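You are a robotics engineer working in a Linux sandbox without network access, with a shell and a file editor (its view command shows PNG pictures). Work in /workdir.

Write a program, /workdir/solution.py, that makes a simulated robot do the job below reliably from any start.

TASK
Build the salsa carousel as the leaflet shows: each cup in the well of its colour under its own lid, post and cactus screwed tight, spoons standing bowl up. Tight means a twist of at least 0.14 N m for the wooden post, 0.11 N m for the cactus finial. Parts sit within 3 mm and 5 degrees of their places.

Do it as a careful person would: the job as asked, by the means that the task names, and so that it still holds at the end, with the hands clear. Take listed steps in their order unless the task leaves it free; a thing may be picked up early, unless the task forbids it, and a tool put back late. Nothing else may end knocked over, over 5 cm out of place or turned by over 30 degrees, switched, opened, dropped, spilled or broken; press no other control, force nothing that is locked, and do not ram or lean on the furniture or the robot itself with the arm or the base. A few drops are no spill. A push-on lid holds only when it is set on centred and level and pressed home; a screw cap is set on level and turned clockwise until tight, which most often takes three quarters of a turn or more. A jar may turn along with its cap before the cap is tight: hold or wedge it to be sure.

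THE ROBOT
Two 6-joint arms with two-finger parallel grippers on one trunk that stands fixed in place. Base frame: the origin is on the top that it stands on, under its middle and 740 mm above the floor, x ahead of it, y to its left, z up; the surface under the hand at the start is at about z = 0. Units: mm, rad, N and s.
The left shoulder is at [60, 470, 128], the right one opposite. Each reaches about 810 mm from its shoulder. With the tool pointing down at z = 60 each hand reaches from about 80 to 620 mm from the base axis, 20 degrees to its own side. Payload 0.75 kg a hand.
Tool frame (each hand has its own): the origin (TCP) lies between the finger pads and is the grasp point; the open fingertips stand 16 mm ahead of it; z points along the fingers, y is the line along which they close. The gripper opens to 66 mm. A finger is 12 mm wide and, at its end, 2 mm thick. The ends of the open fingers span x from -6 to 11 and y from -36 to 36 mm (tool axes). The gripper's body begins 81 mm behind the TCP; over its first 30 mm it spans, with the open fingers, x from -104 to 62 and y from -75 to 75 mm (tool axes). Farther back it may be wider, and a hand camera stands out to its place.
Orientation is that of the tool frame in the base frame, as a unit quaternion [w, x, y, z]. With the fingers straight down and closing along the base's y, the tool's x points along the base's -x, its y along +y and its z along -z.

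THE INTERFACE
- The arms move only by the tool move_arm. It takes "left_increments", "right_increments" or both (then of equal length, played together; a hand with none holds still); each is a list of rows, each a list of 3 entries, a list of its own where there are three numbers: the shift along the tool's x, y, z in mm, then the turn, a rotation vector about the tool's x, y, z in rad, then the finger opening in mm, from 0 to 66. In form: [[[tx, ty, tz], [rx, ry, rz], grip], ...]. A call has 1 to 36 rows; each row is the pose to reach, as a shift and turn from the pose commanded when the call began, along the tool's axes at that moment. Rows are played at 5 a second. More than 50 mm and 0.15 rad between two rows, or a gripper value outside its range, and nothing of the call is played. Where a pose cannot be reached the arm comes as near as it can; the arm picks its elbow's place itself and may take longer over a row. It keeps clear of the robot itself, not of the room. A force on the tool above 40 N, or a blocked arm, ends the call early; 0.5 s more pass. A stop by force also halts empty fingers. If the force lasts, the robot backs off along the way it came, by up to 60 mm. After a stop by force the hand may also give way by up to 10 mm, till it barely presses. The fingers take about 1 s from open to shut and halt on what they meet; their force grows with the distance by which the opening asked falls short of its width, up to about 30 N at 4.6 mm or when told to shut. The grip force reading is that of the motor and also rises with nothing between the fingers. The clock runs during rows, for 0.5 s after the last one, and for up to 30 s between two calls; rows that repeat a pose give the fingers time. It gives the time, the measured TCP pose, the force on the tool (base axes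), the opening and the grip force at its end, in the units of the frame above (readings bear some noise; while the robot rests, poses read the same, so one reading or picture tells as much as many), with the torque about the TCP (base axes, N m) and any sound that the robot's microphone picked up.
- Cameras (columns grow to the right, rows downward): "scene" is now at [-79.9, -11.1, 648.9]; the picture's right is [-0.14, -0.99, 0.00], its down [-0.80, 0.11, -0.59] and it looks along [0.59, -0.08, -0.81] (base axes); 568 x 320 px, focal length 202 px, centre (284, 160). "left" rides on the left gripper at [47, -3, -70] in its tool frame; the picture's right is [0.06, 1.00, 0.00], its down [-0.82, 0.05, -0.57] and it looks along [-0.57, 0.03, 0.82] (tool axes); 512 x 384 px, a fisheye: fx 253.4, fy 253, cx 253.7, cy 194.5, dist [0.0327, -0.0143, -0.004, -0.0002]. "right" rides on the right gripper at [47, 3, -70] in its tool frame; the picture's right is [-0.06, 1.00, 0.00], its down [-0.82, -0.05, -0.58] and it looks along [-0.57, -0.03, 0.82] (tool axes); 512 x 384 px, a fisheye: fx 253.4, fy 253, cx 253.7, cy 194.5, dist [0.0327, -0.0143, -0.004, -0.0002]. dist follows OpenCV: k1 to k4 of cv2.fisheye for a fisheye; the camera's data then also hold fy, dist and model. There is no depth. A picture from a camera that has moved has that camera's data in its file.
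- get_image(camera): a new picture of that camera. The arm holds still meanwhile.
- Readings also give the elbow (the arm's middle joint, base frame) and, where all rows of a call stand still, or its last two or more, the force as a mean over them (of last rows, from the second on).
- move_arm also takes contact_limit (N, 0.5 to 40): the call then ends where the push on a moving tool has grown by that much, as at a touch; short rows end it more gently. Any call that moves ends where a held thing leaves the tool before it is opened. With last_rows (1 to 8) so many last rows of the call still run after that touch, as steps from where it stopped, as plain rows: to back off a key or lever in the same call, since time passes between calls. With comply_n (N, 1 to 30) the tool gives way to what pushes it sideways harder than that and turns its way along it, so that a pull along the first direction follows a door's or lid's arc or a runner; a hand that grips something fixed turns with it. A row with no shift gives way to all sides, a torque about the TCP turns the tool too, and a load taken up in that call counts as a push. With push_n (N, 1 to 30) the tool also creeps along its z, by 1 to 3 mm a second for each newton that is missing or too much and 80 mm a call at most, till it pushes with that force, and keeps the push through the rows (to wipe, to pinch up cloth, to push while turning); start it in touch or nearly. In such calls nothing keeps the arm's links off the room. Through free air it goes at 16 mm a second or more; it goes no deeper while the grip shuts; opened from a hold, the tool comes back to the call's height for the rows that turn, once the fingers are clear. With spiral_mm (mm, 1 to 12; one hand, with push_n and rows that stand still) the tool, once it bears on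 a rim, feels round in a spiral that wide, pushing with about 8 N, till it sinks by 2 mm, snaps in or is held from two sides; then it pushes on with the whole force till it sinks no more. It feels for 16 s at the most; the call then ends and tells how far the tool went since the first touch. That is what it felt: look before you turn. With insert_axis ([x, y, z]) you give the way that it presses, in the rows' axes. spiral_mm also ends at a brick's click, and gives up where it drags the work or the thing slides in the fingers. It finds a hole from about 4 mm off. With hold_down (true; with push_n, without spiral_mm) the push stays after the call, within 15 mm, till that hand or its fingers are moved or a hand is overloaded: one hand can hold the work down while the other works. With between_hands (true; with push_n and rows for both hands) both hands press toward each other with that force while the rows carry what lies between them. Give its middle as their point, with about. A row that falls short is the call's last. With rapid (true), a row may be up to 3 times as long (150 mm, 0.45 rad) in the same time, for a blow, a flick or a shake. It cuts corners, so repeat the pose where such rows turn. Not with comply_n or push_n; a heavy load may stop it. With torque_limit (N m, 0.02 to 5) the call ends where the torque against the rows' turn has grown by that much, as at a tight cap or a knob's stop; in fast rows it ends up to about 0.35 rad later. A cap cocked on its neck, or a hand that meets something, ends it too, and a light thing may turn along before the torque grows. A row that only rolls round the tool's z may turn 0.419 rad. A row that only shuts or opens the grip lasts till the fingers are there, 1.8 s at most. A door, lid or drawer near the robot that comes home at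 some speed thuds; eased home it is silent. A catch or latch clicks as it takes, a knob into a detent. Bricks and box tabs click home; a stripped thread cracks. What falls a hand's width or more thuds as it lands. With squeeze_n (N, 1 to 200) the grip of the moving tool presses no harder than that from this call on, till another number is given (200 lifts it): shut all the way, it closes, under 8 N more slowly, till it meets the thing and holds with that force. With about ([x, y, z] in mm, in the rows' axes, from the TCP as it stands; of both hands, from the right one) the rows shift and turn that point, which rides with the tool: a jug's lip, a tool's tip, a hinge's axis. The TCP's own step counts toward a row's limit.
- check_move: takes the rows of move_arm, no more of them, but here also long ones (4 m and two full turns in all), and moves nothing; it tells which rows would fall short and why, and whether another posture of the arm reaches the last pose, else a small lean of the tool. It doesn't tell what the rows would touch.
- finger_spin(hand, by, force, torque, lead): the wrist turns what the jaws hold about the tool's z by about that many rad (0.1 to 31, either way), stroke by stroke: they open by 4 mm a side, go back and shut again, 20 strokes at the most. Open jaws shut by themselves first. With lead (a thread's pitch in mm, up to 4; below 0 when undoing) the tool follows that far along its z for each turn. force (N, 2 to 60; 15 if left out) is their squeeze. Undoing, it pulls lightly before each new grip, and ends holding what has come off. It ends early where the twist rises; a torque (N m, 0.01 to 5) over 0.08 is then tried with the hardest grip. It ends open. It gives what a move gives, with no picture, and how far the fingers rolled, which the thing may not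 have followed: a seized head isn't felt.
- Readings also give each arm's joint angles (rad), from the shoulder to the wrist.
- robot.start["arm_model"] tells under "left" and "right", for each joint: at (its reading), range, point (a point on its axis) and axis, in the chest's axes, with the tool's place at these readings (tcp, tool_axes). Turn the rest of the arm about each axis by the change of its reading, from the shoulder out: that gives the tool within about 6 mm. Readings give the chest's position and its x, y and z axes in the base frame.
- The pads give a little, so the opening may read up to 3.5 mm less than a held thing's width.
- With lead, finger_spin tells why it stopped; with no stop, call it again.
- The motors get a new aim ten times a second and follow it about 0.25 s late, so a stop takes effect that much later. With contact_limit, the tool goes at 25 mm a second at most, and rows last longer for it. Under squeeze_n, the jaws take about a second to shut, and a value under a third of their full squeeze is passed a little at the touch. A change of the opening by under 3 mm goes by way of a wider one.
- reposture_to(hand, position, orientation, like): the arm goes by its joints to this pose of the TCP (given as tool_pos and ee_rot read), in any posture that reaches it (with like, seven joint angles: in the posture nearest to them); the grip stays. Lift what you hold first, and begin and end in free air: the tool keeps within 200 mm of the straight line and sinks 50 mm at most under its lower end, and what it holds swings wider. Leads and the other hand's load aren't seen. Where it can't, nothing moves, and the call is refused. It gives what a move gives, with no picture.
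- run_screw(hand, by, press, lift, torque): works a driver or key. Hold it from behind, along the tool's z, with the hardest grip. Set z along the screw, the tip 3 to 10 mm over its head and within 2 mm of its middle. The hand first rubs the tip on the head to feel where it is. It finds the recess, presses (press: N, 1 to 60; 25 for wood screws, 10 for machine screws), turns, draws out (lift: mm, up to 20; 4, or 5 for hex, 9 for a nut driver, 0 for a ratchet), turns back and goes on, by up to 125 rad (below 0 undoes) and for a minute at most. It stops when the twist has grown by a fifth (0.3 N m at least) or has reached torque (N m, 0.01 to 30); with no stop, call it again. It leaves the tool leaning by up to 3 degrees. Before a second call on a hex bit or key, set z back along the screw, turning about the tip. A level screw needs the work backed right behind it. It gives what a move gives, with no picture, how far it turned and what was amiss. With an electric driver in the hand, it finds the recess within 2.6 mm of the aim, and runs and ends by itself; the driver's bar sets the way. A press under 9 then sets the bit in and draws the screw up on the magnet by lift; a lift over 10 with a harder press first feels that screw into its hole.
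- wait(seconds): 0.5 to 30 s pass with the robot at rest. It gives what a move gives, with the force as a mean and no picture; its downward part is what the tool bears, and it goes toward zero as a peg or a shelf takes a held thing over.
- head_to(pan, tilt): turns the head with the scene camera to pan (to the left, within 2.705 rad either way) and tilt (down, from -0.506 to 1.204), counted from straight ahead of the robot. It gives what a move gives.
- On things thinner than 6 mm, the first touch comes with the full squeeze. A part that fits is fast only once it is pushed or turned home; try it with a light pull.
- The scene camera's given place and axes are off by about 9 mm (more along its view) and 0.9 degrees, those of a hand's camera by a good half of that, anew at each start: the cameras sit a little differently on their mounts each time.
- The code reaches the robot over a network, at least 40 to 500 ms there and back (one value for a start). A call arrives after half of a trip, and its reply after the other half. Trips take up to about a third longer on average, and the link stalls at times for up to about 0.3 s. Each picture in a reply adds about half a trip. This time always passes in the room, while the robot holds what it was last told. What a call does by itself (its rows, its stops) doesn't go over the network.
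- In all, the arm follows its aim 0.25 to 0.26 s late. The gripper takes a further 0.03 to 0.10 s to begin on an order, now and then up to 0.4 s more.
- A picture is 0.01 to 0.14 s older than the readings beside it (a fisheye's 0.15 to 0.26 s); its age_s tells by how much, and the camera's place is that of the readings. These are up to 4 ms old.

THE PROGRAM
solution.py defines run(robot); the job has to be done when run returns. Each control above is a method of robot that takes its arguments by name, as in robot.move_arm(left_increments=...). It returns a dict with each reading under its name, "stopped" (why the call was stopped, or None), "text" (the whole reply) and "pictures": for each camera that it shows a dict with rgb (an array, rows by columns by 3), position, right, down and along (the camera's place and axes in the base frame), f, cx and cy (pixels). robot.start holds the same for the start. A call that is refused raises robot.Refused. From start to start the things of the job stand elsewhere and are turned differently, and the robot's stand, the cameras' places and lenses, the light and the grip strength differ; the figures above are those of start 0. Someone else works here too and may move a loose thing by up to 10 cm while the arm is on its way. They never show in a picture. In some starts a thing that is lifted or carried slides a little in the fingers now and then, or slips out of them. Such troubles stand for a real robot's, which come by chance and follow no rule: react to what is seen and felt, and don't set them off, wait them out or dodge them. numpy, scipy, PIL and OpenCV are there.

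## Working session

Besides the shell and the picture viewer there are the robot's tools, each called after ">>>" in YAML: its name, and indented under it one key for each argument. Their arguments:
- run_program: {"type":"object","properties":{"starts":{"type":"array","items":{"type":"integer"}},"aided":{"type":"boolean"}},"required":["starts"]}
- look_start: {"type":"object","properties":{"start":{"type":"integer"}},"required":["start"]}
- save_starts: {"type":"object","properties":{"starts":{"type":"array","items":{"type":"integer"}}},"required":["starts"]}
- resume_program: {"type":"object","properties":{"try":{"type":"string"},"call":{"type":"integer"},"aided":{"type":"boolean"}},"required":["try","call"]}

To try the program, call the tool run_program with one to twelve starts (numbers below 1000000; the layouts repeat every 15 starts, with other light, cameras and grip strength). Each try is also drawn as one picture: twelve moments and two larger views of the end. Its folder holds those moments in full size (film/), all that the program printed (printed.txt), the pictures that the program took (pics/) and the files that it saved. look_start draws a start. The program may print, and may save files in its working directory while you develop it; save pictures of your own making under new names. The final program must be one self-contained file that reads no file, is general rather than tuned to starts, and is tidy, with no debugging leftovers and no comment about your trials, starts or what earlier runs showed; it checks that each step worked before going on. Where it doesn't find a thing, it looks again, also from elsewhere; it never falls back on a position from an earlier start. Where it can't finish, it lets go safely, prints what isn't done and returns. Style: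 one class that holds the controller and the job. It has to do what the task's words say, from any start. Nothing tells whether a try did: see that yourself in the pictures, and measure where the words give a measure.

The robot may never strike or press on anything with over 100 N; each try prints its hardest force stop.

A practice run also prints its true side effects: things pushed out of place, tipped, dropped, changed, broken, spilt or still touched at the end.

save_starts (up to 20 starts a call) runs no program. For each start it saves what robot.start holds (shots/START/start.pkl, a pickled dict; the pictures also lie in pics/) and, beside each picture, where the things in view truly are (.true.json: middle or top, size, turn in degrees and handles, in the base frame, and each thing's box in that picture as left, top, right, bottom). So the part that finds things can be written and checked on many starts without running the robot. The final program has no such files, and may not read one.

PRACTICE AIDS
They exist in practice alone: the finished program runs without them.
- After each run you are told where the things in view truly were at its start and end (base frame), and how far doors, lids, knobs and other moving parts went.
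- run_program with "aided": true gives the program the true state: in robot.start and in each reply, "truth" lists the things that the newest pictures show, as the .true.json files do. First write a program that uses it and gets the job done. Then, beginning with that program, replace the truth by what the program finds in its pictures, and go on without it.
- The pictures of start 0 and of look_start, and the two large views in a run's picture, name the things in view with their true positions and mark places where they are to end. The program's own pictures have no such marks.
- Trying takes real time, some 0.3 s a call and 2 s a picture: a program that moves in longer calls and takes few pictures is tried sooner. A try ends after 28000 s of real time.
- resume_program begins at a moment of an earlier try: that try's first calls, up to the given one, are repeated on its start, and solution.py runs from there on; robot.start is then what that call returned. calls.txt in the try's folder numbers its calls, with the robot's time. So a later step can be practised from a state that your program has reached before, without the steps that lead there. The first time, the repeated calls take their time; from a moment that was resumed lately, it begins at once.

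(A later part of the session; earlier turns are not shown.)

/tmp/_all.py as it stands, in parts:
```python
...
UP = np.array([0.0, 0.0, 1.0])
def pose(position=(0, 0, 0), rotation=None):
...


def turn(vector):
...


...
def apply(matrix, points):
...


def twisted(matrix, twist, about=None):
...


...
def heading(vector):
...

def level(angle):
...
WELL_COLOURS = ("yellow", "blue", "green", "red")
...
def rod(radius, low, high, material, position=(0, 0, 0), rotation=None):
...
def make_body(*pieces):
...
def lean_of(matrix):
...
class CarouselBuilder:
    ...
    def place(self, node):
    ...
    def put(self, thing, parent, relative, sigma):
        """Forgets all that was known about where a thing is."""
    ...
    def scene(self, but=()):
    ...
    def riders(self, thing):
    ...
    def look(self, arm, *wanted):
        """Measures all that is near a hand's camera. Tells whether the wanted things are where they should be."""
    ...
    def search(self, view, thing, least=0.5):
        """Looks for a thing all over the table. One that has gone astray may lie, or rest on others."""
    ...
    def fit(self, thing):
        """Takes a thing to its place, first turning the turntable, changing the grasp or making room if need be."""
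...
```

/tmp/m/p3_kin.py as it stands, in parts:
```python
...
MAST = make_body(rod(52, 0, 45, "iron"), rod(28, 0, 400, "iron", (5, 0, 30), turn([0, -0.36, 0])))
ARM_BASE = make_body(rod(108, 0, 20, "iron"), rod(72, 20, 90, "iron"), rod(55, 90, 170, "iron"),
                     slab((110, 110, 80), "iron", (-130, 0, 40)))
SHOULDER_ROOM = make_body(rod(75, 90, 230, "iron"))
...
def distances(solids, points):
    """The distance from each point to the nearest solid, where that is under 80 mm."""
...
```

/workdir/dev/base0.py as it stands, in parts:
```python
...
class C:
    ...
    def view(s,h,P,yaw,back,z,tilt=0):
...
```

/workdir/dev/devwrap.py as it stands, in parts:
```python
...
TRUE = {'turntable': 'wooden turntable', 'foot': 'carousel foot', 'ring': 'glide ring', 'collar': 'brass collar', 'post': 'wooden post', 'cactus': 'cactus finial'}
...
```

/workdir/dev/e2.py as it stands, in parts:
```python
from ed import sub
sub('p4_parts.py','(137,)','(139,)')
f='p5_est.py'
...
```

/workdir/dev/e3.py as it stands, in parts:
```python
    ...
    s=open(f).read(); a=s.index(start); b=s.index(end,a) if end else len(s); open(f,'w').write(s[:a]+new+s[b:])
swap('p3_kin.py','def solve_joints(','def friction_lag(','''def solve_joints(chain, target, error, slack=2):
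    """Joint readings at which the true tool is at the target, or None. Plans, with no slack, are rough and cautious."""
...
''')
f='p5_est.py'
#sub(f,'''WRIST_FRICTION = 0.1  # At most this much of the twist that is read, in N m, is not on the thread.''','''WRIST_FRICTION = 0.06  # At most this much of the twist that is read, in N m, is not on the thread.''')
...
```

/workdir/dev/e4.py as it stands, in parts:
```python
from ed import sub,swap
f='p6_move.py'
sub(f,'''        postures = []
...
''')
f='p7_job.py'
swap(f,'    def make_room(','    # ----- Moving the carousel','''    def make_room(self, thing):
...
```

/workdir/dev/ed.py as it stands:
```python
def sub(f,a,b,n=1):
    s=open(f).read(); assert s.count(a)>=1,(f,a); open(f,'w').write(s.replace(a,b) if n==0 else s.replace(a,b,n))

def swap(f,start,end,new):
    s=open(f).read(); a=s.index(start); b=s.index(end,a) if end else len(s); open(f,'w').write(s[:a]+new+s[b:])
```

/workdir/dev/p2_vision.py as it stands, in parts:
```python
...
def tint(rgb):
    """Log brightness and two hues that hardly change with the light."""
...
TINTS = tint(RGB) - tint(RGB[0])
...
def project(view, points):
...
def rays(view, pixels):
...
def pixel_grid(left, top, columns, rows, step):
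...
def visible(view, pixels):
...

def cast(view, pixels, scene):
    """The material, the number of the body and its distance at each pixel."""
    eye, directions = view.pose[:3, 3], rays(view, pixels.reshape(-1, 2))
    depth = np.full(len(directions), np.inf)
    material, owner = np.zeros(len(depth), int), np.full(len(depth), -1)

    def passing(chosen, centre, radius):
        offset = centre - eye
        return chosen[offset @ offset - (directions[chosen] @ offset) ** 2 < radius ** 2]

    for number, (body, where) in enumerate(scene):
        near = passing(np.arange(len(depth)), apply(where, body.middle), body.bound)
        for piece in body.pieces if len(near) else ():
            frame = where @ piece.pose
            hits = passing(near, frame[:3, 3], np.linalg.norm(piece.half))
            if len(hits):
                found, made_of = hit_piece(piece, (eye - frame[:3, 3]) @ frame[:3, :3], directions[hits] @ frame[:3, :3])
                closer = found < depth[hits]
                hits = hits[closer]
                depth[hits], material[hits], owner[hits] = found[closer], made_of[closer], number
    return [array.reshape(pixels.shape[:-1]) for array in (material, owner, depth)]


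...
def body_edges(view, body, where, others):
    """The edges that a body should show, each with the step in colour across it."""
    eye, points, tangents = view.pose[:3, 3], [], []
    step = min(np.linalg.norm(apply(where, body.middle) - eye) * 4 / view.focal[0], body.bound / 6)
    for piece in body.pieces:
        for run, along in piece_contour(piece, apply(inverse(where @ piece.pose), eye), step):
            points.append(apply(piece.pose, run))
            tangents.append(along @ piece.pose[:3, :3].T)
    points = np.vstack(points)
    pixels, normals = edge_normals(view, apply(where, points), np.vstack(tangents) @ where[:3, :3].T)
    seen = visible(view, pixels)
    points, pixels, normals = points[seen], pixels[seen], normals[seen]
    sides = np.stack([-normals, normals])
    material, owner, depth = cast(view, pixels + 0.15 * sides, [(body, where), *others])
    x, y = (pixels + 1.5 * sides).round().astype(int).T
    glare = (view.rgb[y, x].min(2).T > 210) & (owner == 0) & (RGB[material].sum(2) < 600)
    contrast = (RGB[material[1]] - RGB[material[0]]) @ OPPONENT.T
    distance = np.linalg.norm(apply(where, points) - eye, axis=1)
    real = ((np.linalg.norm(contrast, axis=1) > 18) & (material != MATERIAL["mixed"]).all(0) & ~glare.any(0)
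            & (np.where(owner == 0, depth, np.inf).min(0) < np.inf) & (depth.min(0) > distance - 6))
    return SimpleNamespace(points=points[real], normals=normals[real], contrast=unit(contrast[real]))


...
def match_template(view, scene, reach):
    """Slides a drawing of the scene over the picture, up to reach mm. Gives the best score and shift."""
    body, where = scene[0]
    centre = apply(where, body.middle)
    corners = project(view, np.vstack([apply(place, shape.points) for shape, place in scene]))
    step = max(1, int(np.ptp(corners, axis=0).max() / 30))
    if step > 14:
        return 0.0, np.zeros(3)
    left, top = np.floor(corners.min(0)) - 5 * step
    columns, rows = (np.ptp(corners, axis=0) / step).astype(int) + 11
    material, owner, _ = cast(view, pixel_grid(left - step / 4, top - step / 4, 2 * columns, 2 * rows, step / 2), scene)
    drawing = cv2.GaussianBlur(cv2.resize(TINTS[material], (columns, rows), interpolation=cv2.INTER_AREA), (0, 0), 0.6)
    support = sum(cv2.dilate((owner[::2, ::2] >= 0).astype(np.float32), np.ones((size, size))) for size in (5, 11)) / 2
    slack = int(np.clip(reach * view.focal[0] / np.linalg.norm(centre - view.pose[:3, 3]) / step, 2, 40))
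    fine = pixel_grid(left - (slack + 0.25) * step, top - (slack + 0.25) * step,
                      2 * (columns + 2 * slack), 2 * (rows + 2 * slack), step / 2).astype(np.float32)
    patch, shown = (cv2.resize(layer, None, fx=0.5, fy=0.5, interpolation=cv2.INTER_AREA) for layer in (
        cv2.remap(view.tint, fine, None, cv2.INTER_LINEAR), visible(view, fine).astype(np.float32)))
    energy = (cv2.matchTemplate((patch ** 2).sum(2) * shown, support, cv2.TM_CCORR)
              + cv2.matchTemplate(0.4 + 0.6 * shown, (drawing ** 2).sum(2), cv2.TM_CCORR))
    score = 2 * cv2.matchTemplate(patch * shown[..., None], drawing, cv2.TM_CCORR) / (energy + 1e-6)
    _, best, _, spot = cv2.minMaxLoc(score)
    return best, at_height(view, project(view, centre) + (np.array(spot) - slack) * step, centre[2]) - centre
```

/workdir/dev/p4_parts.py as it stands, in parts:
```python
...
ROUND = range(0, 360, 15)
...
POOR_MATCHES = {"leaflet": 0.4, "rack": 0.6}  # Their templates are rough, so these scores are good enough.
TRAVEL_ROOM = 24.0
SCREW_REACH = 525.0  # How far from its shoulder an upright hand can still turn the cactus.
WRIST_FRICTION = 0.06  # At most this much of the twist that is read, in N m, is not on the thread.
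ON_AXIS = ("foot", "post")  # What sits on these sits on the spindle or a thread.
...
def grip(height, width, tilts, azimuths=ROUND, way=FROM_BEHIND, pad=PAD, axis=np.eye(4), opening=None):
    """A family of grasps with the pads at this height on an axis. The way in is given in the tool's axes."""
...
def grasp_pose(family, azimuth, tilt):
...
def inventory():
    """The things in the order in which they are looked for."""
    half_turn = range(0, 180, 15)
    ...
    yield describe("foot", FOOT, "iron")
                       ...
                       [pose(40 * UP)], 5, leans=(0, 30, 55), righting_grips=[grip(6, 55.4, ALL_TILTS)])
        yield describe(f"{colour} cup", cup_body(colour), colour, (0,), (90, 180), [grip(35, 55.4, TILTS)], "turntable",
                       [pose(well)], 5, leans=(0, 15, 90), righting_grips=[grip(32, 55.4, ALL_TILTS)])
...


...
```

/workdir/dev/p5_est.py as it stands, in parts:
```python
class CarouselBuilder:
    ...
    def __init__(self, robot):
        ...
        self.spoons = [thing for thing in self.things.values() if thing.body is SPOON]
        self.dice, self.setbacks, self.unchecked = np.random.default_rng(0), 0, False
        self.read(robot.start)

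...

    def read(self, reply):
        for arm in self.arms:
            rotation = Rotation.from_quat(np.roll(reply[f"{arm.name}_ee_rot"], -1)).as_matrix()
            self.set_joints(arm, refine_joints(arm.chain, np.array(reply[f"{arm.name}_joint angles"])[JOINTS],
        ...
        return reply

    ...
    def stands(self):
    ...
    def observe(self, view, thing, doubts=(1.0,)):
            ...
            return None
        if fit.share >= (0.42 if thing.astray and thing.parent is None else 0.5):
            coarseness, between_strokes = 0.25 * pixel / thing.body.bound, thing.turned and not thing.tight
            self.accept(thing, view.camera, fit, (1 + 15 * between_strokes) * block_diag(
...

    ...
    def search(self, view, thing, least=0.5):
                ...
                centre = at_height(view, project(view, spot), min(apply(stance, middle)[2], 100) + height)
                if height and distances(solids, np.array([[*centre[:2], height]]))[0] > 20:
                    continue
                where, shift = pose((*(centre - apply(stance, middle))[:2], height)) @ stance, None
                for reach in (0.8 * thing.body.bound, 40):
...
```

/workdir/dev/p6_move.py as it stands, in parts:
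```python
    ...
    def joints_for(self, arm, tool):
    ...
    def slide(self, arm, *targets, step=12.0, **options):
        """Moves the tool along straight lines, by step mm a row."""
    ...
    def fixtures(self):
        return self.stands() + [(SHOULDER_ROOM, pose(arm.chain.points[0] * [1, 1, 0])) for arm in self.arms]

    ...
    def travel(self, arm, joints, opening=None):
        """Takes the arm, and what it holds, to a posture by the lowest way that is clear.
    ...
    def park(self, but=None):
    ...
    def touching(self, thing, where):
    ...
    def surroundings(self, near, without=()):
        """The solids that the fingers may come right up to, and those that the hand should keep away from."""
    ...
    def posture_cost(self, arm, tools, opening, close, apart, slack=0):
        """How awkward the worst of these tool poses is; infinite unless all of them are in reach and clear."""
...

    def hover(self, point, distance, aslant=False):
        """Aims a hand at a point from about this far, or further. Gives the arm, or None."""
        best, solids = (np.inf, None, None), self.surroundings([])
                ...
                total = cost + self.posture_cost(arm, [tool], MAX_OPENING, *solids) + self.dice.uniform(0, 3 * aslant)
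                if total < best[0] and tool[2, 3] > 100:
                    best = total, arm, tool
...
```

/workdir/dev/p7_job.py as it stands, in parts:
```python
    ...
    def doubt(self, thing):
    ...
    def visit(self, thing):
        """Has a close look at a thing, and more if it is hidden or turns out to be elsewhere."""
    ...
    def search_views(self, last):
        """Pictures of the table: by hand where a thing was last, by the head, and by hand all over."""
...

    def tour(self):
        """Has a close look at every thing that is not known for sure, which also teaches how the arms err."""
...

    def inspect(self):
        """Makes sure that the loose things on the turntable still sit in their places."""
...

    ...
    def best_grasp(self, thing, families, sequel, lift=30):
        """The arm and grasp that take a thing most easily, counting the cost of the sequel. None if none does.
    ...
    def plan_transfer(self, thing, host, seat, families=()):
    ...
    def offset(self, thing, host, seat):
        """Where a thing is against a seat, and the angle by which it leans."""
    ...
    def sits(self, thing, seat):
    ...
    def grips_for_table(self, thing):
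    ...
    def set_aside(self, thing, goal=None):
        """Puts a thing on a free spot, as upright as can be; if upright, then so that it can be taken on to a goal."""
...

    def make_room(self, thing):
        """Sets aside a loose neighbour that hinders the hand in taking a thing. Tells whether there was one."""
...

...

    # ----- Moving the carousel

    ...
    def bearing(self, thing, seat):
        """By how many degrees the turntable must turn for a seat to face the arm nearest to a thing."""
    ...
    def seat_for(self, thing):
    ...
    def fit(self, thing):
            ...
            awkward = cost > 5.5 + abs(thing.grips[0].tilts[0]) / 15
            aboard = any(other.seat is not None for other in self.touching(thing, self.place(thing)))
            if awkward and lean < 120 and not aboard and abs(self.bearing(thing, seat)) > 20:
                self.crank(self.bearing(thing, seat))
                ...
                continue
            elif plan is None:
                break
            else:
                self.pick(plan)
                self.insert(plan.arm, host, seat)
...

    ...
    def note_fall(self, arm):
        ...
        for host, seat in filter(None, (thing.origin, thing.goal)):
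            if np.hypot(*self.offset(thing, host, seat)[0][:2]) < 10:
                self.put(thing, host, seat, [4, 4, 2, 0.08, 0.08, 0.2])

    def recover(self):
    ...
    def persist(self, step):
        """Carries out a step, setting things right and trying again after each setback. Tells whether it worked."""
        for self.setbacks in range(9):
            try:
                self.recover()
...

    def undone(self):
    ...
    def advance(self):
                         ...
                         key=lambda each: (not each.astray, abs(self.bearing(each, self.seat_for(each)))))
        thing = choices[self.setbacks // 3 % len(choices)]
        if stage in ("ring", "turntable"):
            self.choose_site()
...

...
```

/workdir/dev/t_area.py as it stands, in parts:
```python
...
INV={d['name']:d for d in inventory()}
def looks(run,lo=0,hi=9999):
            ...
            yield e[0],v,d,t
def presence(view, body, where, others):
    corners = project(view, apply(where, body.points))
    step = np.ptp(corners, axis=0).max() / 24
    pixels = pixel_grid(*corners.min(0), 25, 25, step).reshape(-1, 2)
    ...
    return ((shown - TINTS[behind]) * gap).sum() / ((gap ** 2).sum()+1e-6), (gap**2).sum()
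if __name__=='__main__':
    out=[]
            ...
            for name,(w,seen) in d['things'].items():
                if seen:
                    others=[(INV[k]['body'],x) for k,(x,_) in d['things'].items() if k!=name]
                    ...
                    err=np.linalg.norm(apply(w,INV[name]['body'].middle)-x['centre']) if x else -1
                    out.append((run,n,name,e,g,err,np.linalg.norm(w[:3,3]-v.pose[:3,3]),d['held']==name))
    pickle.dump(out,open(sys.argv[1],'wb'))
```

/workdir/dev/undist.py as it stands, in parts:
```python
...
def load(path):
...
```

```bash
cd /workdir/dev; rm -rf bak3; mkdir bak3; cp p[0-9]_*.py devwrap.py bak3/; cat >> p2_vision.py <<'EOF'


def tester(view, scene, centre, radius, count):
    """A function that draws a body into the scene near a point, at count by count pixels.

    It gives how much the picture differs from the bare scene in the way that the drawing does, and how much that does.
    """
    reach = radius * view.focal[0] / np.linalg.norm(centre - view.pose[:3, 3])
    pixels = pixel_grid(*(project(view, centre) - reach), count, count, 2 * reach / count).reshape(-1, 2)
    pixels = pixels[visible(view, pixels)]
    behind, _, far = cast(view, pixels, scene)
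    shown = view.tint[tuple(pixels.astype(int).T[::-1])] - TINTS[behind]

    def test(body, where):
        material, _, depth = cast(view, pixels, [(body, where)])
        drawn = (TINTS[material] - TINTS[behind]) * (depth < far)[:, None]
        return (shown * drawn).sum(), (drawn ** 2).sum()

    return test


def explain(views, scene, body, centre, dice):
    """The pose near a point in which a body best explains several pictures, by a random search that narrows."""
    tests = [tester(view, scene, centre, 60 + body.bound, 64) for view in views]

    def judge(where):
        where = pose(max(-apply(where, body.points)[:, 2].min(), 0) * UP) @ where
        return sum(np.dot(test(body, where), (1, -0.4)) for test in tests), where

    def improve(entry, size, tries):
        for step in dice.normal(size=(tries, 6)) * size * np.repeat([10, 0.7], 3):
            entry = max(entry, judge(twisted(entry[1], step, apply(entry[1], body.middle))), key=lambda each: each[0])
        return entry

    entries = [judge(pose(dice.uniform(centre * [1, 1, 0] - [45, 45, 0], centre * [1, 1, 0] + [45, 45, 110]),
                          turn(dice.normal(0, 2, 3))) @ pose(-body.middle)) for _ in range(500)]
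    for kept, size in ((40, 1), (30, 0.7), (20, 0.5), (12, 0.3), (6, 0.2), (3, 0.12), (1, 0.07)):
        entries = [improve(entry, size, 160 // kept + 6) for entry in sorted(entries, key=lambda each: -each[0])[:kept]]
    return entries[0]
EOF
cat > t_ex.py <<'EOF'
from t_area import *
CASES=[(78,'green cup',203,420),(79,'blue cup',221,280),(80,'blue lid',468,519),(80,'blue lid',559,700),(80,'green lid',440,700),(82,'green lid',366,740),(83,'blue lid',552,644),(83,'yellow lid',355,400),(83,'green lid',633,644),(86,'red lid',230,402),(87,'green lid',456,466),(76,'green cup',210,280),(77,'yellow cup',178,260),(81,'yellow cup',182,200),(87,'red lid',406,414),(80,'green cup',277,300),(84,'red cup',138,280)]
rng=np.random.default_rng(0)
for i in map(int,sys.argv[1:]):
    r,name,lo,hi=CASES[i]; body=INV[name]['body']; V=[]; x0=None
    for n,v,d,t in looks(f'019_start{r}/',lo,hi):
        x=t.get(TRUE[name])
        if x is None or d['held']==name: continue
        c=np.array(x['centre']); x0=x0 or x
        if np.linalg.norm(c-x0['centre'])>4: break
        if 130<np.linalg.norm(c-v.pose[:3,3])<330 and visible(v,project(v,c+rng.normal(0,10,(30,3)))).mean()>.7 and all(np.linalg.norm(v.pose[:3,3]-u.pose[:3,3])>50 for u,_ in V): V.append((v,d))
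        if len(V)>=7: break
    for rep in range(3 if V else 0):
        pick=[V[k] for k in rng.permutation(len(V))[:3]]; d=pick[-1][1]
        # things whose estimate is not false
        res=[]
        scs=[[(INV[k]['body'],x) for k,(x,_) in dd['things'].items() if k!=name and not(r in(80,83) and k in('green lid','blue lid') and x[2,3]>60)] for _,dd in pick]
        _t=tester; it=iter(scs)
        import lib
        lib.tester=lambda view,scene,*a:_t(view,next(it),*a)
        t0=time.time(); s,w=explain([v for v,_ in pick],None,body,np.array(x0['centre'])*[1,1,0]+[*rng.uniform(-30,30,2),30],rng); lib.tester=_t
        print(i,r,name,len(V),'truth',x0['centre'],x0['tilt'],'err',(apply(w,body.middle)-x0['centre']).round(),'tilt',round(lean_of(w)),'az',round(np.degrees(heading(w[:3,2]))),'score',round(s,1),round(time.time()-t0,1),'s',flush=True)
EOF
(python3 t_ex.py 0 1 2 3 4 5 6 7 > /tmp/e0.txt 2>&1 & python3 t_ex.py 8 9 10 11 12 13 14 15 16 > /tmp/e1.txt 2>&1; wait); cat /tmp/e0.txt /tmp/e1.txt | cut -c1-170
```

```text
0 78 green cup 7 truth [195.0, 4.0, 90.0] 40 err [-4.  3.  1.] tilt 39 az 41 score 83.2 21.1 s
0 78 green cup 7 truth [195.0, 4.0, 90.0] 40 err [-4.  2.  1.] tilt 40 az 40 score 105.8 21.2 s
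0 78 green cup 7 truth [195.0, 4.0, 90.0] 40 err [-4.  3.  1.] tilt 39 az 41 score 81.0 20.8 s
1 79 blue cup 2 truth [479.0, -219.0, 29.0] 68 err [-2.  6.  6.] tilt 69 az -98 score 9.5 12.4 s
1 79 blue cup 2 truth [479.0, -219.0, 29.0] 68 err [-2.  7.  6.] tilt 68 az -99 score 8.9 9.1 s
1 79 blue cup 2 truth [479.0, -219.0, 29.0] 68 err [-5.  5.  6.] tilt 67 az -96 score 8.5 9.2 s
2 80 blue lid 7 truth [281.0, 12.0, 59.0] 55 err [-2.  3.  1.] tilt 52 az -149 score 162.7 21.0 s
2 80 blue lid 7 truth [281.0, 12.0, 59.0] 55 err [-2.  3. -0.] tilt 51 az -150 score 123.4 20.9 s
2 80 blue lid 7 truth [281.0, 12.0, 59.0] 55 err [-2.  3. -0.] tilt 51 az -148 score 151.9 17.1 s
3 80 blue lid 5 truth [273.0, 0.0, 57.0] 102 err [-3.  3.  0.] tilt 105 az -120 score 42.0 19.7 s
3 80 blue lid 5 truth [273.0, 0.0, 57.0] 102 err [-2.  3. -2.] tilt 105 az -121 score 43.1 18.6 s
3 80 blue lid 5 truth [273.0, 0.0, 57.0] 102 err [-3.  2.  0.] tilt 102 az -120 score 43.2 20.2 s
4 80 green lid 7 truth [272.0, -86.0, 29.0] 69 err [-2.  4.  1.] tilt 70 az -103 score 2.6 15.9 s
4 80 green lid 7 truth [272.0, -86.0, 29.0] 69 err [-2.  5.  2.] tilt 72 az -103 score 5.4 19.6 s
4 80 green lid 7 truth [272.0, -86.0, 29.0] 69 err [-1.  7.  4.] tilt 71 az -95 score 2.5 17.1 s
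5 82 green lid 1 truth [267.0, -1.0, 86.0] 0 err [-10. -11.  -3.] tilt 98 az -119 score 8.5 7.2 s
5 82 green lid 1 truth [267.0, -1.0, 86.0] 0 err [-11. -13.  -2.] tilt 92 az -116 score 7.0 7.3 s
5 82 green lid 1 truth [267.0, -1.0, 86.0] 0 err [-8. -8. 12.] tilt 2 az 75 score 7.1 6.5 s
6 83 blue lid 3 truth [269.0, -68.0, 48.0] 135 err [-3.  1.  2.] tilt 137 az -18 score 48.2 19.9 s
6 83 blue lid 3 truth [269.0, -68.0, 48.0] 135 err [-3.  1.  0.] tilt 137 az -25 score 49.2 19.9 s
6 83 blue lid 3 truth [269.0, -68.0, 48.0] 135 err [-3.  0. -0.] tilt 140 az -24 score 51.4 18.0 s
7 83 yellow lid 3 truth [271.0, -54.0, 50.0] 128 err [-2.  0. -0.] tilt 131 az 13 score 24.6 20.2 s
7 83 yellow lid 3 truth [271.0, -54.0, 50.0] 128 err [-0. -0. -1.] tilt 126 az 11 score 24.1 20.1 s
7 83 yellow lid 3 truth [271.0, -54.0, 50.0] 128 err [ 0. -1.  4.] tilt 124 az 9 score 24.8 19.9 s
8 83 green lid 2 truth [247.0, -15.0, 61.0] 78 err [-0.  0.  4.] tilt 81 az 52 score 47.7 13.6 s
8 83 green lid 2 truth [247.0, -15.0, 61.0] 78 err [0. 1. 3.] tilt 78 az 54 score 46.5 13.9 s
8 83 green lid 2 truth [247.0, -15.0, 61.0] 78 err [-0. -1. -2.] tilt 76 az 52 score 44.5 12.9 s
9 86 red lid 6 truth [360.0, -68.0, 14.0] 139 err [ 8. 49. 26.] tilt 114 az 149 score 2.2 18.2 s
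9 86 red lid 6 truth [360.0, -68.0, 14.0] 139 err [ 8. 53. 19.] tilt 111 az 139 score 2.2 16.3 s
9 86 red lid 6 truth [360.0, -68.0, 14.0] 139 err [-71.  27.  68.] tilt 108 az -25 score 4.2 11.6 s
10 87 green lid 1 truth [467.0, -56.0, 14.0] 0 err [-3.  1.  6.] tilt 4 az -170 score 5.9 8.0 s
10 87 green lid 1 truth [467.0, -56.0, 14.0] 0 err [-1.  1.  3.] tilt 5 az -101 score 5.1 7.6 s
10 87 green lid 1 truth [467.0, -56.0, 14.0] 0 err [-2.  1.  6.] tilt 2 az -28 score 4.9 6.9 s
11 76 green cup 4 truth [25.0, -78.0, 28.0] 90 err [-4.  8.  2.] tilt 89 az -158 score 13.4 17.9 s
11 76 green cup 4 truth [25.0, -78.0, 28.0] 90 err [-3.  9.  1.] tilt 91 az -159 score 15.3 17.4 s
11 76 green cup 4 truth [25.0, -78.0, 28.0] 90 err [-4.  8.  1.] tilt 88 az -159 score 16.7 16.0 s
12 77 yellow cup 4 truth [54.0, -56.0, 28.0] 69 err [-5. -5.  5.] tilt 74 az -117 score 16.1 11.2 s
12 77 yellow cup 4 truth [54.0, -56.0, 28.0] 69 err [-5. -6.  5.] tilt 74 az -116 score 17.5 12.7 s
12 77 yellow cup 4 truth [54.0, -56.0, 28.0] 69 err [-4. -6.  6.] tilt 72 az -121 score 22.8 14.2 s
13 81 yellow cup 1 truth [446.0, 55.0, 60.0] 68 err [-5.  0. -1.] tilt 65 az 100 score 14.2 6.9 s
13 81 yellow cup 1 truth [446.0, 55.0, 60.0] 68 err [-7.  2.  2.] tilt 65 az 95 score 14.7 5.9 s
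13 81 yellow cup 1 truth [446.0, 55.0, 60.0] 68 err [-4. -0.  0.] tilt 68 az 101 score 13.0 5.2 s
14 87 red lid 1 truth [259.0, 9.0, 90.0] 16 err [ 1. 10. 19.] tilt 31 az 89 score 23.0 8.4 s
14 87 red lid 1 truth [259.0, 9.0, 90.0] 16 err [-1.  5. 21.] tilt 9 az -160 score 22.5 8.5 s
14 87 red lid 1 truth [259.0, 9.0, 90.0] 16 err [-6.  5. 36.] tilt 27 az -121 score 22.6 8.7 s
15 80 green cup 2 truth [138.0, 139.0, 23.0] 180 err [-3.  3.  6.] tilt 167 az -60 score 13.1 12.5 s
15 80 green cup 2 truth [138.0, 139.0, 23.0] 180 err [-3.  3.  4.] tilt 171 az -47 score 11.7 10.8 s
15 80 green cup 2 truth [138.0, 139.0, 23.0] 180 err [-3.  3.  3.] tilt 174 az -80 score 15.9 10.8 s
16 84 red cup 3 truth [101.0, -133.0, 23.0] 0 err [0. 4. 2.] tilt 0 az 48 score 18.0 11.9 s
16 84 red cup 3 truth [101.0, -133.0, 23.0] 0 err [-1.  5.  2.] tilt 2 az -29 score 21.0 12.7 s
16 84 red cup 3 truth [101.0, -133.0, 23.0] 0 err [-1.  4.  3.] tilt 4 az -10 score 17.5 13.7 s
```

```bash
cd /workdir/dev; cat > _e.py <<'EOF'
from ed import *
f='p2_vision.py'
sub(f,'''def cast(view, pixels, scene):
    """The material, the number of the body and its distance at each pixel."""
    eye, directions = view.pose[:3, 3], rays(view, pixels.reshape(-1, 2))
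''','''def cast(view, sights, scene):
    """The material, the number of the body and its distance along each of these lines of sight."""
    eye, directions = view.pose[:3, 3], sights.reshape(-1, 3)
''')
sub(f,"array.reshape(pixels.shape[:-1])","array.reshape(sights.shape[:-1])")
sub(f,"cast(view, pixels + 0.15 * sides, [","cast(view, rays(view, pixels + 0.15 * sides), [")
sub(f,'''    material, owner, _ = cast(view, pixel_grid(left - step / 4, top - step / 4, 2 * columns, 2 * rows, step / 2), scene)
''','''    sights = rays(view, pixel_grid(left - step / 4, top - step / 4, 2 * columns, 2 * rows, step / 2))
    material, owner, _ = cast(view, sights, scene)
''')
sub(f,'''    behind, _, far = cast(view, pixels, scene)
''','''    sights = rays(view, pixels)
    behind, _, far = cast(view, sights, scene)
''')
sub(f,"cast(view, pixels, [(body, where)])","cast(view, sights, [(body, where)])")
swap('t_area.py','def presence',"if __name__","""def presence(view, body, where, others):
    a,b=tester(view, others, apply(where,body.middle), body.bound, 24)(body, where); return a/(b+1e-6),b
""")
sub('t_area.py',"if seen:","if seen and name[-3:] in('lid','cup'):")
sub('t_area.py',"d['held']==name))","d['held']==name,w[2,3],lean_of(w)))")
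EOF
python3 _e.py; grep -n "cast(" p*.py | cut -c1-140; (python3 t_area.py /tmp/ar0.pkl 019_start{87,83,77,80,81,85} 018_start{42,51,44} 017_start{40,41} &  python3 t_area.py /tmp/ar1.pkl 019_start{78,84,86,82} 017_start{32,33} 018_start{46,54,52,48}; wait) 2>&1 | tail -5
cat > t_area2.py <<'EOF'
import pickle,numpy as np
o=pickle.load(open('/tmp/ar0.pkl','rb'))+pickle.load(open('/tmp/ar1.pkl','rb'))
for k in ['red lid','green lid','blue lid','yellow lid']:
  for lab,f in (('table',lambda x:x[8]<20 and not x[7]),('cup',lambda x:x[8]>60 and not x[7]),('held',lambda x:x[7])):
    e=np.array([x[3] for x in o if x[2]==k and x[5]<22 and f(x) and x[4]>2]); print(k,lab,len(e),np.percentile(e,[0,.5,2,10,50,90]).round(2))
e=np.array([x[3] for x in o if x[2][-3:]=='lid' and x[5]>50]);print('false',len(e),np.percentile(e,[0,50,90,98,100]).round(2))
for x in sorted([x for x in o if x[5]<22 and x[2][-3:] in('lid') and x[4]>2],key=lambda x:x[3])[:16]: print(x[0],x[1],x[2],np.round(x[3:7],2),x[7],round(x[8]),round(x[9]))
EOF
python3 t_area2.py | cut -c1-150 | head -120
```

```text
p2_vision.py:131:def cast(view, sights, scene):
p2_vision.py:197:    material, owner, depth = cast(view, rays(view, pixels + 0.15 * sides), [(body, where), *others])
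p2_vision.py:315:    material, owner, _ = cast(view, sights, scene)
p2_vision.py:339:    behind, _, far = cast(view, sights, scene)
p2_vision.py:343:        material, _, depth = cast(view, sights, [(body, where)])
red lid table 291 [0.48 0.5  0.56 0.67 0.91 1.05]
red lid cup 669 [0.27 0.32 0.44 0.69 0.92 1.11]
red lid held 66 [0.61 0.64 0.68 0.75 0.97 1.12]
green lid table 302 [0.25 0.33 0.52 0.61 0.8  0.91]
green lid cup 594 [0.23 0.33 0.45 0.61 0.79 0.93]
green lid held 56 [0.69 0.7  0.72 0.77 0.84 0.97]
blue lid table 434 [0.26 0.29 0.42 0.56 0.76 0.93]
blue lid cup 634 [0.34 0.46 0.51 0.67 0.83 0.94]
blue lid held 61 [0.65 0.65 0.66 0.78 0.89 1.  ]
yellow lid table 195 [0.45 0.45 0.6  0.68 0.91 1.02]
yellow lid cup 646 [0.27 0.37 0.49 0.64 0.88 1.04]
yellow lid held 76 [0.49 0.55 0.64 0.68 0.85 1.01]
false 73 [0.02 0.08 0.13 0.19 0.22]
017_start33 702 green lid [2.3000e-01 2.1400e+00 7.0900e+00 2.5778e+02] False 72 1
017_start33 692 green lid [  0.24   2.2    6.99 225.19] False 72 1
019_start80 135 green lid [2.5000e-01 4.9500e+00 2.3100e+00 2.9855e+02] False 0 0
019_start80 137 green lid [2.6000e-01 3.7300e+00 2.0200e+00 2.8261e+02] False 0 0
019_start83 266 blue lid [  0.26   2.64   1.03 233.49] False 0 0
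017_start40 728 yellow lid [  0.27   4.71   4.57 238.17] False 73 0
017_start32 420 red lid [  0.27  10.78   2.97 210.09] False 72 0
017_start33 151 blue lid [  0.28   3.22   6.81 222.  ] False 0 0
018_start44 655 red lid [  0.29   9.43   8.37 176.88] False 73 2
017_start33 690 green lid [  0.29   2.2    7.   233.27] False 72 1
017_start40 149 blue lid [  0.29   9.98   4.42 278.1 ] False 0 0
017_start41 71 blue lid [  0.3    2.36   2.92 270.52] False 0 0
018_start54 626 red lid [  0.3   24.52   2.62 243.6 ] False 72 0
018_start54 616 red lid [  0.32  26.79   2.93 223.31] False 72 0
018_start54 618 red lid [  0.33  25.74   2.87 213.24] False 72 0
018_start44 693 red lid [  0.33   9.95   8.61 181.49] False 73 2
```

```bash
cd /workdir/dev; python3 - <<'EOF'
import pickle,numpy as np
o=pickle.load(open('/tmp/ar0.pkl','rb'))+pickle.load(open('/tmp/ar1.pkl','rb'))
for x in sorted([x for x in o if x[5]<22 and x[2][-3:] in('cup') and x[4]>4],key=lambda x:x[3])[:6]: print(x[0],x[1],x[2],np.round(x[3:7],2),x[7],round(x[8]),round(x[9]))
EOF
cat > _e.py <<'EOF'
from ed import *
f='p2_vision.py'
sub(f,'''def explain(views''','''def fills(view, scene, body, where):
    """Whether a body's colour shows inside its outline. The rim of an open cup has much the same edges as its lid."""
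    shown, drawn = tester(view, scene, apply(where, body.middle), body.bound, 24)(body, where)
    return drawn < 4 or shown > 0.2 * drawn


def explain(views''')
sub(f,'''    """The pose near a point in which a body best explains several pictures, by a random search that narrows."""''',
'''    """The pose near a point in which a body best explains several pictures, by a random search that narrows.

    None if it hardly shows there.
    """''')
sub(f,"    return entries[0]\n","    return entries[0][1] if entries[0][0] > 1.5 else None\n")
f='p3_kin.py'
sub(f,'''ARM_BASE =''','''MAST_ROOM = make_body(rod(56, 0, 48, "iron"), rod(42, 0, 400, "iron", (5, 0, 30), turn([0, -0.36, 0])))
ARM_BASE =''')
f='p6_move.py'
sub(f,'''        return self.stands() + [(SHOULDER_ROOM, pose(arm.chain.points[0] * [1, 1, 0])) for arm in self.arms]''',
'''        return [*self.stands(), (MAST_ROOM, np.eye(4)),
                *[(SHOULDER_ROOM, pose(arm.chain.points[0] * [1, 1, 0])) for arm in self.arms]]''')
f='p4_parts.py'
sub(f,"(0,), (90, 180), [grip(35","(0,), (68, 90, 180), [grip(35")
f='p5_est.py'
sub(f,'''        if fit.share >= (0.42 if thing.astray and thing.parent is None else 0.5):
''','''        stray = thing.astray and thing.parent is None
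        least = 0.5 if not stray else 0.6 if thing.pitches and not thing.confirmed else 0.42
        if fit.share >= least and (thing.colour not in WELL_COLOURS or fills(view, others, thing.body, fit.pose)):
''')
sub(f,'''                if height and distances(solids, np.array([[*centre[:2], height]]))[0] > 20:
                    continue
''','''                support, room = distances(solids, np.array([[*centre[:2], height], centre]))
                if (height and support > 20) or (thing.astray and thing.pitches and room < 4):
                    continue
''')
sub(f,"self.dice, self.setbacks, self.unchecked = np.random.default_rng(0), 0, False","self.dice, self.setbacks, self.unchecked, self.clock = np.random.default_rng(0), 0, False, 0.0")
sub(f,'''    def read(self, reply):
''','''    def read(self, reply):
        self.clock = reply["t"]
''')
EOF
python3 _e.py; grep -n "class\|def " p3_kin.py | head -20
```

```text
017_start40 474 green cup [  0.26   4.23   4.44 232.75] False 32 0
019_start82 224 red cup [  0.33   5.7    1.72 194.57] False 0 0
018_start48 348 green cup [  0.33   7.03   3.19 179.26] False 32 0
018_start48 596 green cup [  0.34   7.4    3.55 219.21] False 33 0
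018_start52 506 blue cup [  0.35  10.02   2.97 251.76] False 32 0
018_start52 533 blue cup [  0.35  10.02   3.18 249.5 ] False 32 0
16:def make_chain(model, chest):
26:def forward(chain, joints, error=NO_ERROR):
44:def ideal_joints(chain, target):
61:def solve_joints(chain, target, error, slack=2):
74:def friction_lag(joints):
80:def refine_joints(chain, joints, tool, joint_sigma, turn_sigma):
88:def error_jacobian(chain, joints, error):
94:def strides(start, end, stride=STRIDE):
98:def eased(length):
133:def on_fingers(points, opening):
142:def finger_edges(view, tool, opening):
153:def hand_balls(opening):
158:def make_solids(scene):
164:def distances(solids, points):
```

```bash
cd /workdir/dev; cat > _e.py <<'EOF'
from ed import *
sub('p2_vision.py',"entries[0][0] > 1.5","entries[0][0] > 5")
f='p7_job.py'
swap(f,"    def tour(self):","    def inspect(self):",'''    def study(self, thing, point):
        """Looks at a point from several sides for a stray thing that may lean on others in any way."""
        views = []
        for _ in range(3 if thing.astray and thing.pitches else 0):
            arm = self.hover(point, 150, True, [view.pose[:3, 3] for view in views])
            if arm:
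                self.look(arm)
                views.append(arm.view)
        where = explain(views, self.scene([thing]), thing.body, point, self.dice) if views else None
        if where is None:
            return False
        self.put(thing, None, where, [4, 4, 4, 0.1, 0.1, 0.1])
        thing.confirmed = True
        return self.visit(thing)

    def find(self, thing):
        last, start = self.middle(thing), self.clock
        for number, view in enumerate(self.search_views(last)):
            if self.search(view, thing, 0.35) and (self.visit(thing) or self.study(thing, self.middle(thing))):
                return
            if number == 0 and self.study(thing, last):
                return
            if self.clock > start + PATIENCE / 3:
                break
        thing.refuted.clear()
        thing.relative = pose(last - self.middle(thing)) @ self.place(thing)
        thing.parent = None
        raise RuntimeError(f"the {thing.name} cannot be found")

    def tour(self):
        """Has a close look at every thing that is not known for sure, which also teaches how the arms err."""
        for thing in self.things.values():
            if thing.found and not thing.marker.confirmed and thing.name != "leaflet" and (thing.astray or not thing.parent):
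                self.visit(thing)
        for thing in self.things.values():
            if not thing.found:
                self.find(thing)

''')
swap(f,"    def make_room(self, thing):","    # ----- Moving the carousel",'''    def make_room(self, thing, seated_too=False):
        """Sets aside a neighbour that hinders the hand in taking a thing. Tells whether there was one."""
        def cost():
            plan = self.best_grasp(thing, self.grips_for_table(thing), lambda *_: 0)
            return plan.cost if plan else np.inf

        gaps = {name: np.linalg.norm(self.middle(other) - self.middle(thing)) for name, other in self.things.items()
                if other.grips and other is not thing and not self.riders(other)
                and (other.parent is None or (seated_too and other.colour in WELL_COLOURS and not other.twist))}
        for other in [self.things[name] for name in sorted(gaps, key=gaps.get) if gaps[name] < 170]:
            before, other.found = cost(), False
            after, other.found = cost(), True
            if after <= before - 2.5 and self.set_aside(other):
                return True
        return False

    def shove(self, thing):
        """Pushes a thing out of a corner of the table with the shut fingers. Tells whether there was a way."""
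        points, middle = apply(self.place(thing), thing.body.points), self.middle(thing)
        around, without = self.surroundings([thing]), self.surroundings([], [thing])
        best, low = (np.inf, None, None, None), max(0.7 * middle[2], 8)
        for ahead in [level(np.radians(azimuth)) for azimuth in ROUND] if points[:, 2].min() < 10 else ():
            gaps = [distances(without[1], points + way * ahead).min() for way in range(0, 71, 10)]
            if min(gaps) < min(gaps[0], 0) - 3 or gaps[-1] < gaps[0] + 10:
                continue
            start = pose(middle * [1, 1, 0] + (((points - middle) @ ahead).min() - 12) * ahead + low * UP)
            for arm, tilt, azimuth in product(self.arms, (0, 25, -25), ROUND[::3]):
                tool = start @ grasp_pose(grip(0, 0, ()), azimuth, tilt)
                way = [pose(shift) @ tool for shift in (70 * UP, 0 * UP, 40 * ahead, 80 * ahead, 70 * (ahead + UP))]
                cost = abs(tilt) / 15 - gaps[-1] / 5 + self.dice.uniform(0, self.setbacks)
                for tools, solids in ((way[:2], around), (way[1:], without)):
                    cost += self.posture_cost(arm, tools, 0, *solids) if cost < best[0] else 0
                if cost < best[0]:
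                    best = cost, arm, way, ahead
        _, arm, way, ahead = best
        if arm:
            self.park(but=arm)
            self.travel(arm, self.joints_for(arm, way[0]), 0)
            self.look(arm)
            self.put(thing, None, pose(70 * ahead) @ self.place(thing), [15, 15, 2, 0.2, 0.2, 0.2])
            self.doubt(thing)
            self.slide(arm, *way[1:], step=5)
        return arm is not None

    def aboard(self, thing):
        """Whether a thing that is not in its place touches the carousel."""
        return thing.seat is None and any(other.seat is not None for other in self.touching(thing, self.place(thing)))

    def rescue(self, thing, due):
        """Takes a step toward getting a fallen thing off the carousel, unless it can go straight to its place."""
        seat = self.seat_for(thing)
        if self.sits(thing, seat) or (due and self.plan_transfer(thing, self.things[thing.host], seat)):
            return False
        if not (self.set_aside(thing) or self.shove(thing) or self.make_room(thing, True)):
            return False
        self.doubt(thing)
        self.unchecked = True
        return True

''')
sub(f,'''            aboard = any(other.seat is not None for other in self.touching(thing, self.place(thing)))
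            if awkward and lean < 120 and not aboard and abs(self.bearing(thing, seat)) > 20:''',
'''            if awkward and lean < 120 and not self.aboard(thing) and abs(self.bearing(thing, seat)) > 20:''')
sub(f,'''            elif plan is None:
                break
''','''            elif plan is None:
                if not self.shove(thing):
                    break
''')
sub(f,'''            if np.hypot(*self.offset(thing, host, seat)[0][:2]) < 10:
                self.put(thing, host, seat, [4, 4, 2, 0.08, 0.08, 0.2])
''','''            if gap(host, seat) < 10:
                self.put(thing, host, seat, [4, 4, 2, 0.08, 0.08, 0.2])
''') if 0 else None
sub(f,'''        for self.setbacks in range(9):
            try:''','''        start = self.clock
        for self.setbacks in takewhile(lambda _: self.clock < start + PATIENCE, range(9)):
            try:''')
sub(f,'''        thing = choices[self.setbacks // 3 % len(choices)]
''','''        if any(self.aboard(each) and self.rescue(each, each in choices) for each in self.undone()):
            return
        thing = choices[self.setbacks // 3 % len(choices)]
''')
sub('p4_parts.py','TRAVEL_ROOM = 24.0\n','TRAVEL_ROOM = 24.0\nPATIENCE = 1500.0  # After this many seconds, a step that keeps failing is given up.\n')
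f='p6_move.py'
sub(f,'''    def hover(self, point, distance, aslant=False):
        """Aims a hand at a point from about this far, or further. Gives the arm, or None."""''',
'''    def hover(self, point, distance, aslant=False, shunned=()):
        """Aims a hand at a point from about this far, its camera away from the shunned places. Gives the arm, or None."""''')
sub(f,'''                if total < best[0] and tool[2, 3] > 100:''','''                total += sum(max(5 - np.linalg.norm((tool @ arm.mount)[:3, 3] - eye) / 40, 0) for eye in shunned)
                if total < best[0] and tool[2, 3] > 100:''')
EOF
python3 _e.py; grep -n "in choices\|thing in\b" p7_job.py | head -5
```

```text
25:        lost = root if thing in (root, root.marker) or self.observe(arm.view, root.marker, [5]) is False else thing
41:            arm = self.hover(point, 150, attempt > 0 or thing in self.spoons)
97:        for thing in self.things.values():
100:        for thing in self.things.values():
106:        loose = [thing for thing in self.things.values() if thing.seat is not None and thing.host not in ON_AXIS]
```

```bash
cd /workdir/dev; cat > _e.py <<'EOF'
from ed import *
f='p7_job.py'
swap(f,"    def find(self, thing):","    def tour(self):",'''    def find(self, thing):
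        last = self.middle(thing)
        for number, view in enumerate(self.search_views(last)):
            glimpses = [self.middle(thing)] if self.search(view, thing, 0.35) else []
            if (glimpses and self.visit(thing)) or any(self.study(thing, point) for point in glimpses + [last] * (number == 0)):
                return
        thing.refuted.clear()
        raise RuntimeError(f"the {thing.name} cannot be found")

''')
sub(f,'''        views = []
        for _ in range(3 if''','''        views, point = [], np.array([*point[:2], 50])
        for _ in range(3 if''')
sub(f,"max(0.7 * middle[2], 8)","max(middle[2] / 2, 6.5)")
EOF
python3 _e.py; for k in post cactus "first spoon" "green cup" "blue lid"; do grep -h "look.*\['$k'\]" ../runs/01[789]*/dev.txt | grep -oE "$k:[0-9.]+" | cut -d: -f2 | python3 -c "
import sys,numpy as np; a=np.array([float(x) for x in sys.stdin]); print('$k',len(a),np.percentile(a,[0,2,10,25,50]))"; done; (timeout 560 python3 mock2.py 0 14 > /tmp/m0.txt 2>&1 & timeout 560 python3 mock2.py 14 28 > /tmp/m1.txt 2>&1; wait); cat /tmp/m0.txt /tmp/m1.txt | cut -c1-230
```

```text
post 141 [0.61  0.674 0.75  0.81  0.89 ]
cactus 132 [0.61   0.6724 0.77   0.82   0.89  ]
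first spoon 72 [0.81   0.8942 0.93   0.9575 0.97  ]
green cup 241 [0.42  0.496 0.67  0.79  0.88 ]
blue lid 173 [0.44   0.5144 0.86   0.95   1.    ]
0 red lid 0 [354. -59.   0.] 139 gap 3 OK 61 s ASIDE relid:r132/11.7 ASIDE relid:r108/9.6 relid:r0/1.2 []
1 blue cup 1 [ 289. -125.   -0.] 68 gap 10 OK 6 s blcup:l36/4.4 []
2 third spoon 2 [368. -31.   0.] 90 gap 13 FAILED 7 s CRANK-21 (turn l12/4.4) ASIDE !!fit<<lambda><logged ASIDE !!fit<<lambda><logged ['Setback: no grasp takes the third spoon to its place.']
3 post 3 [224. 438.   0.] 90 gap 44 OK 3 s poost:l48/6.4 []
Traceback (most recent call last):
  File "/workdir/dev/mock2.py", line 25, in <module>
    for seed in range(int(sys.argv[1]),int(sys.argv[2])): fallen_case(seed%15,['red lid','blue cup','third spoon','post','cactus','green lid','yellow cup'][seed%7],seed)
                                                          ~~~~~~~~~~~^^^^^^^^^^^^^^^^^^^^^^^^^^^^^^^^^^^^^^^^^^^^^^^^^^^^^^^^^^^^^^^^^^^^^^^^^^^^^^^^^^^^^^^^^^^^^^^^^^^^
  File "/workdir/dev/mock2.py", line 19, in fallen_case
    try: ok=b.persist(lambda: b.fit(t) if b.setbacks<2 else 1/0)
            ~~~~~~~~~^^^^^^^^^^^^^^^^^^^^^^^^^^^^^^^^^^^^^^^^^^^
  File "/workdir/dev/mock.py", line 36, in persist
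    return super().persist(logged,*a)
           ~~~~~~~~~~~~~~~^^^^^^^^^^^
  File "/tmp/_all.py", line 2019, in persist
    step()
    ~~~~^^
  File "/workdir/dev/mock.py", line 34, in logged
    try: return step(*a)
                ~~~~^^^^
  File "/workdir/dev/mock2.py", line 19, in <lambda>
    try: ok=b.persist(lambda: b.fit(t) if b.setbacks<2 else 1/0)
                              ~~~~~^^^
  File "/tmp/_all.py", line 1918, in fit
    if not self.shove(thing):
           ~~~~~~~~~~^^^^^^^
  File "/tmp/_all.py", line 1800, in shove
    self.travel(arm, self.joints_for(arm, way[0]), 0)
    ~~~~~~~~~~~^^^^^^^^^^^^^^^^^^^^^^^^^^^^^^^^^^^^^^
  File "/tmp/_all.py", line 1333, in travel
    self.play(arm, self.joint_path(arm, [arm.expected, *best[1], joints]), opening, rests=2)
    ~~~~~~~~~^^^^^^^^^^^^^^^^^^^^^^^^^^^^^^^^^^^^^^^^^^^^^^^^^^^^^^^^^^^^^^^^^^^^^^^^^^^^^^^
  File "/workdir/dev/mock.py", line 14, in play
    if opening is not None: arm.opening=min(opening,66); arm.width=arm.opening or arm.family.width
                                                                                  ^^^^^^^^^^^^^^^^
AttributeError: 'NoneType' object has no attribute 'width'
14 red lid 14 [401. -66.   0.] 139 gap 17 OK 47 s ASIDE relid:r132/8.3 ASIDE relid:r108/9.9 relid:r0/0.9 []
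0 blue cup 15 [  98. -174.   -0.] 90 gap 27 OK 19 s CRANK113 (turn r0/1.4) CLEAR recup:l0/1.0 blcup:r48/6.1 []
1 third spoon 16 [354. -98.  -0.] 90 gap 18 FAILED 8 s CRANK-26 (turn l24/4.5) ASIDE !!fit<<lambda><logged ASIDE !!fit<<lambda><logged ['Setback: no grasp takes the third spoon to its place.']
2 post 17 [411. 240.  -0.] 90 gap 40 OK 6 s poost:l60/10.0 []
3 cactus 18 [304. 269.  -0.] 90 gap 72 OK 4 s catus:l60/6.6 []
4 green lid 19 [208. -33.  -0.] 139 gap 30 OK 26 s ASIDE grlid:l120/10.0 grlid:l0/0.8 []
5 yellow cup 20 [108.  -5.  -0.] 68 gap 26 OK 12 s CRANK-162 (turn r0/1.4) CRANK-62 (turn r0/1.2) yecup:r36/6.3 []
6 red lid 21 [132. 130.   0.] 139 gap 80 OK 8 s ASIDE relid:l72/9.8 relid:l12/1.7 []
7 blue cup 22 [  52. -232.   -0.] 68 gap 36 OK 8 s CRANK112 (turn l0/1.3) blcup:r60/7.6 []
Traceback (most recent call last):
  File "/workdir/dev/mock2.py", line 25, in <module>
    for seed in range(int(sys.argv[1]),int(sys.argv[2])): fallen_case(seed%15,['red lid','blue cup','third spoon','post','cactus','green lid','yellow cup'][seed%7],seed)
                                                          ~~~~~~~~~~~^^^^^^^^^^^^^^^^^^^^^^^^^^^^^^^^^^^^^^^^^^^^^^^^^^^^^^^^^^^^^^^^^^^^^^^^^^^^^^^^^^^^^^^^^^^^^^^^^^^^
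  File "/workdir/dev/mock2.py", line 19, in fallen_case
    try: ok=b.persist(lambda: b.fit(t) if b.setbacks<2 else 1/0)
            ~~~~~~~~~^^^^^^^^^^^^^^^^^^^^^^^^^^^^^^^^^^^^^^^^^^^
  File "/workdir/dev/mock.py", line 36, in persist
    return super().persist(logged,*a)
           ~~~~~~~~~~~~~~~^^^^^^^^^^^
  File "/tmp/_all.py", line 2019, in persist
    step()
    ~~~~^^
  File "/workdir/dev/mock.py", line 34, in logged
    try: return step(*a)
                ~~~~^^^^
  File "/workdir/dev/mock2.py", line 19, in <lambda>
    try: ok=b.persist(lambda: b.fit(t) if b.setbacks<2 else 1/0)
                              ~~~~~^^^
  File "/tmp/_all.py", line 1918, in fit
    if not self.shove(thing):
           ~~~~~~~~~~^^^^^^^
  File "/tmp/_all.py", line 1800, in shove
    self.travel(arm, self.joints_for(arm, way[0]), 0)
    ~~~~~~~~~~~^^^^^^^^^^^^^^^^^^^^^^^^^^^^^^^^^^^^^^
  File "/tmp/_all.py", line 1333, in travel
    self.play(arm, self.joint_path(arm, [arm.expected, *best[1], joints]), opening, rests=2)
    ~~~~~~~~~^^^^^^^^^^^^^^^^^^^^^^^^^^^^^^^^^^^^^^^^^^^^^^^^^^^^^^^^^^^^^^^^^^^^^^^^^^^^^^^
  File "/workdir/dev/mock.py", line 14, in play
    if opening is not None: arm.opening=min(opening,66); arm.width=arm.opening or arm.family.width
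                                                                                  ^^^^^^^^^^^^^^^^
AttributeError: 'NoneType' object has no attribute 'width'
```

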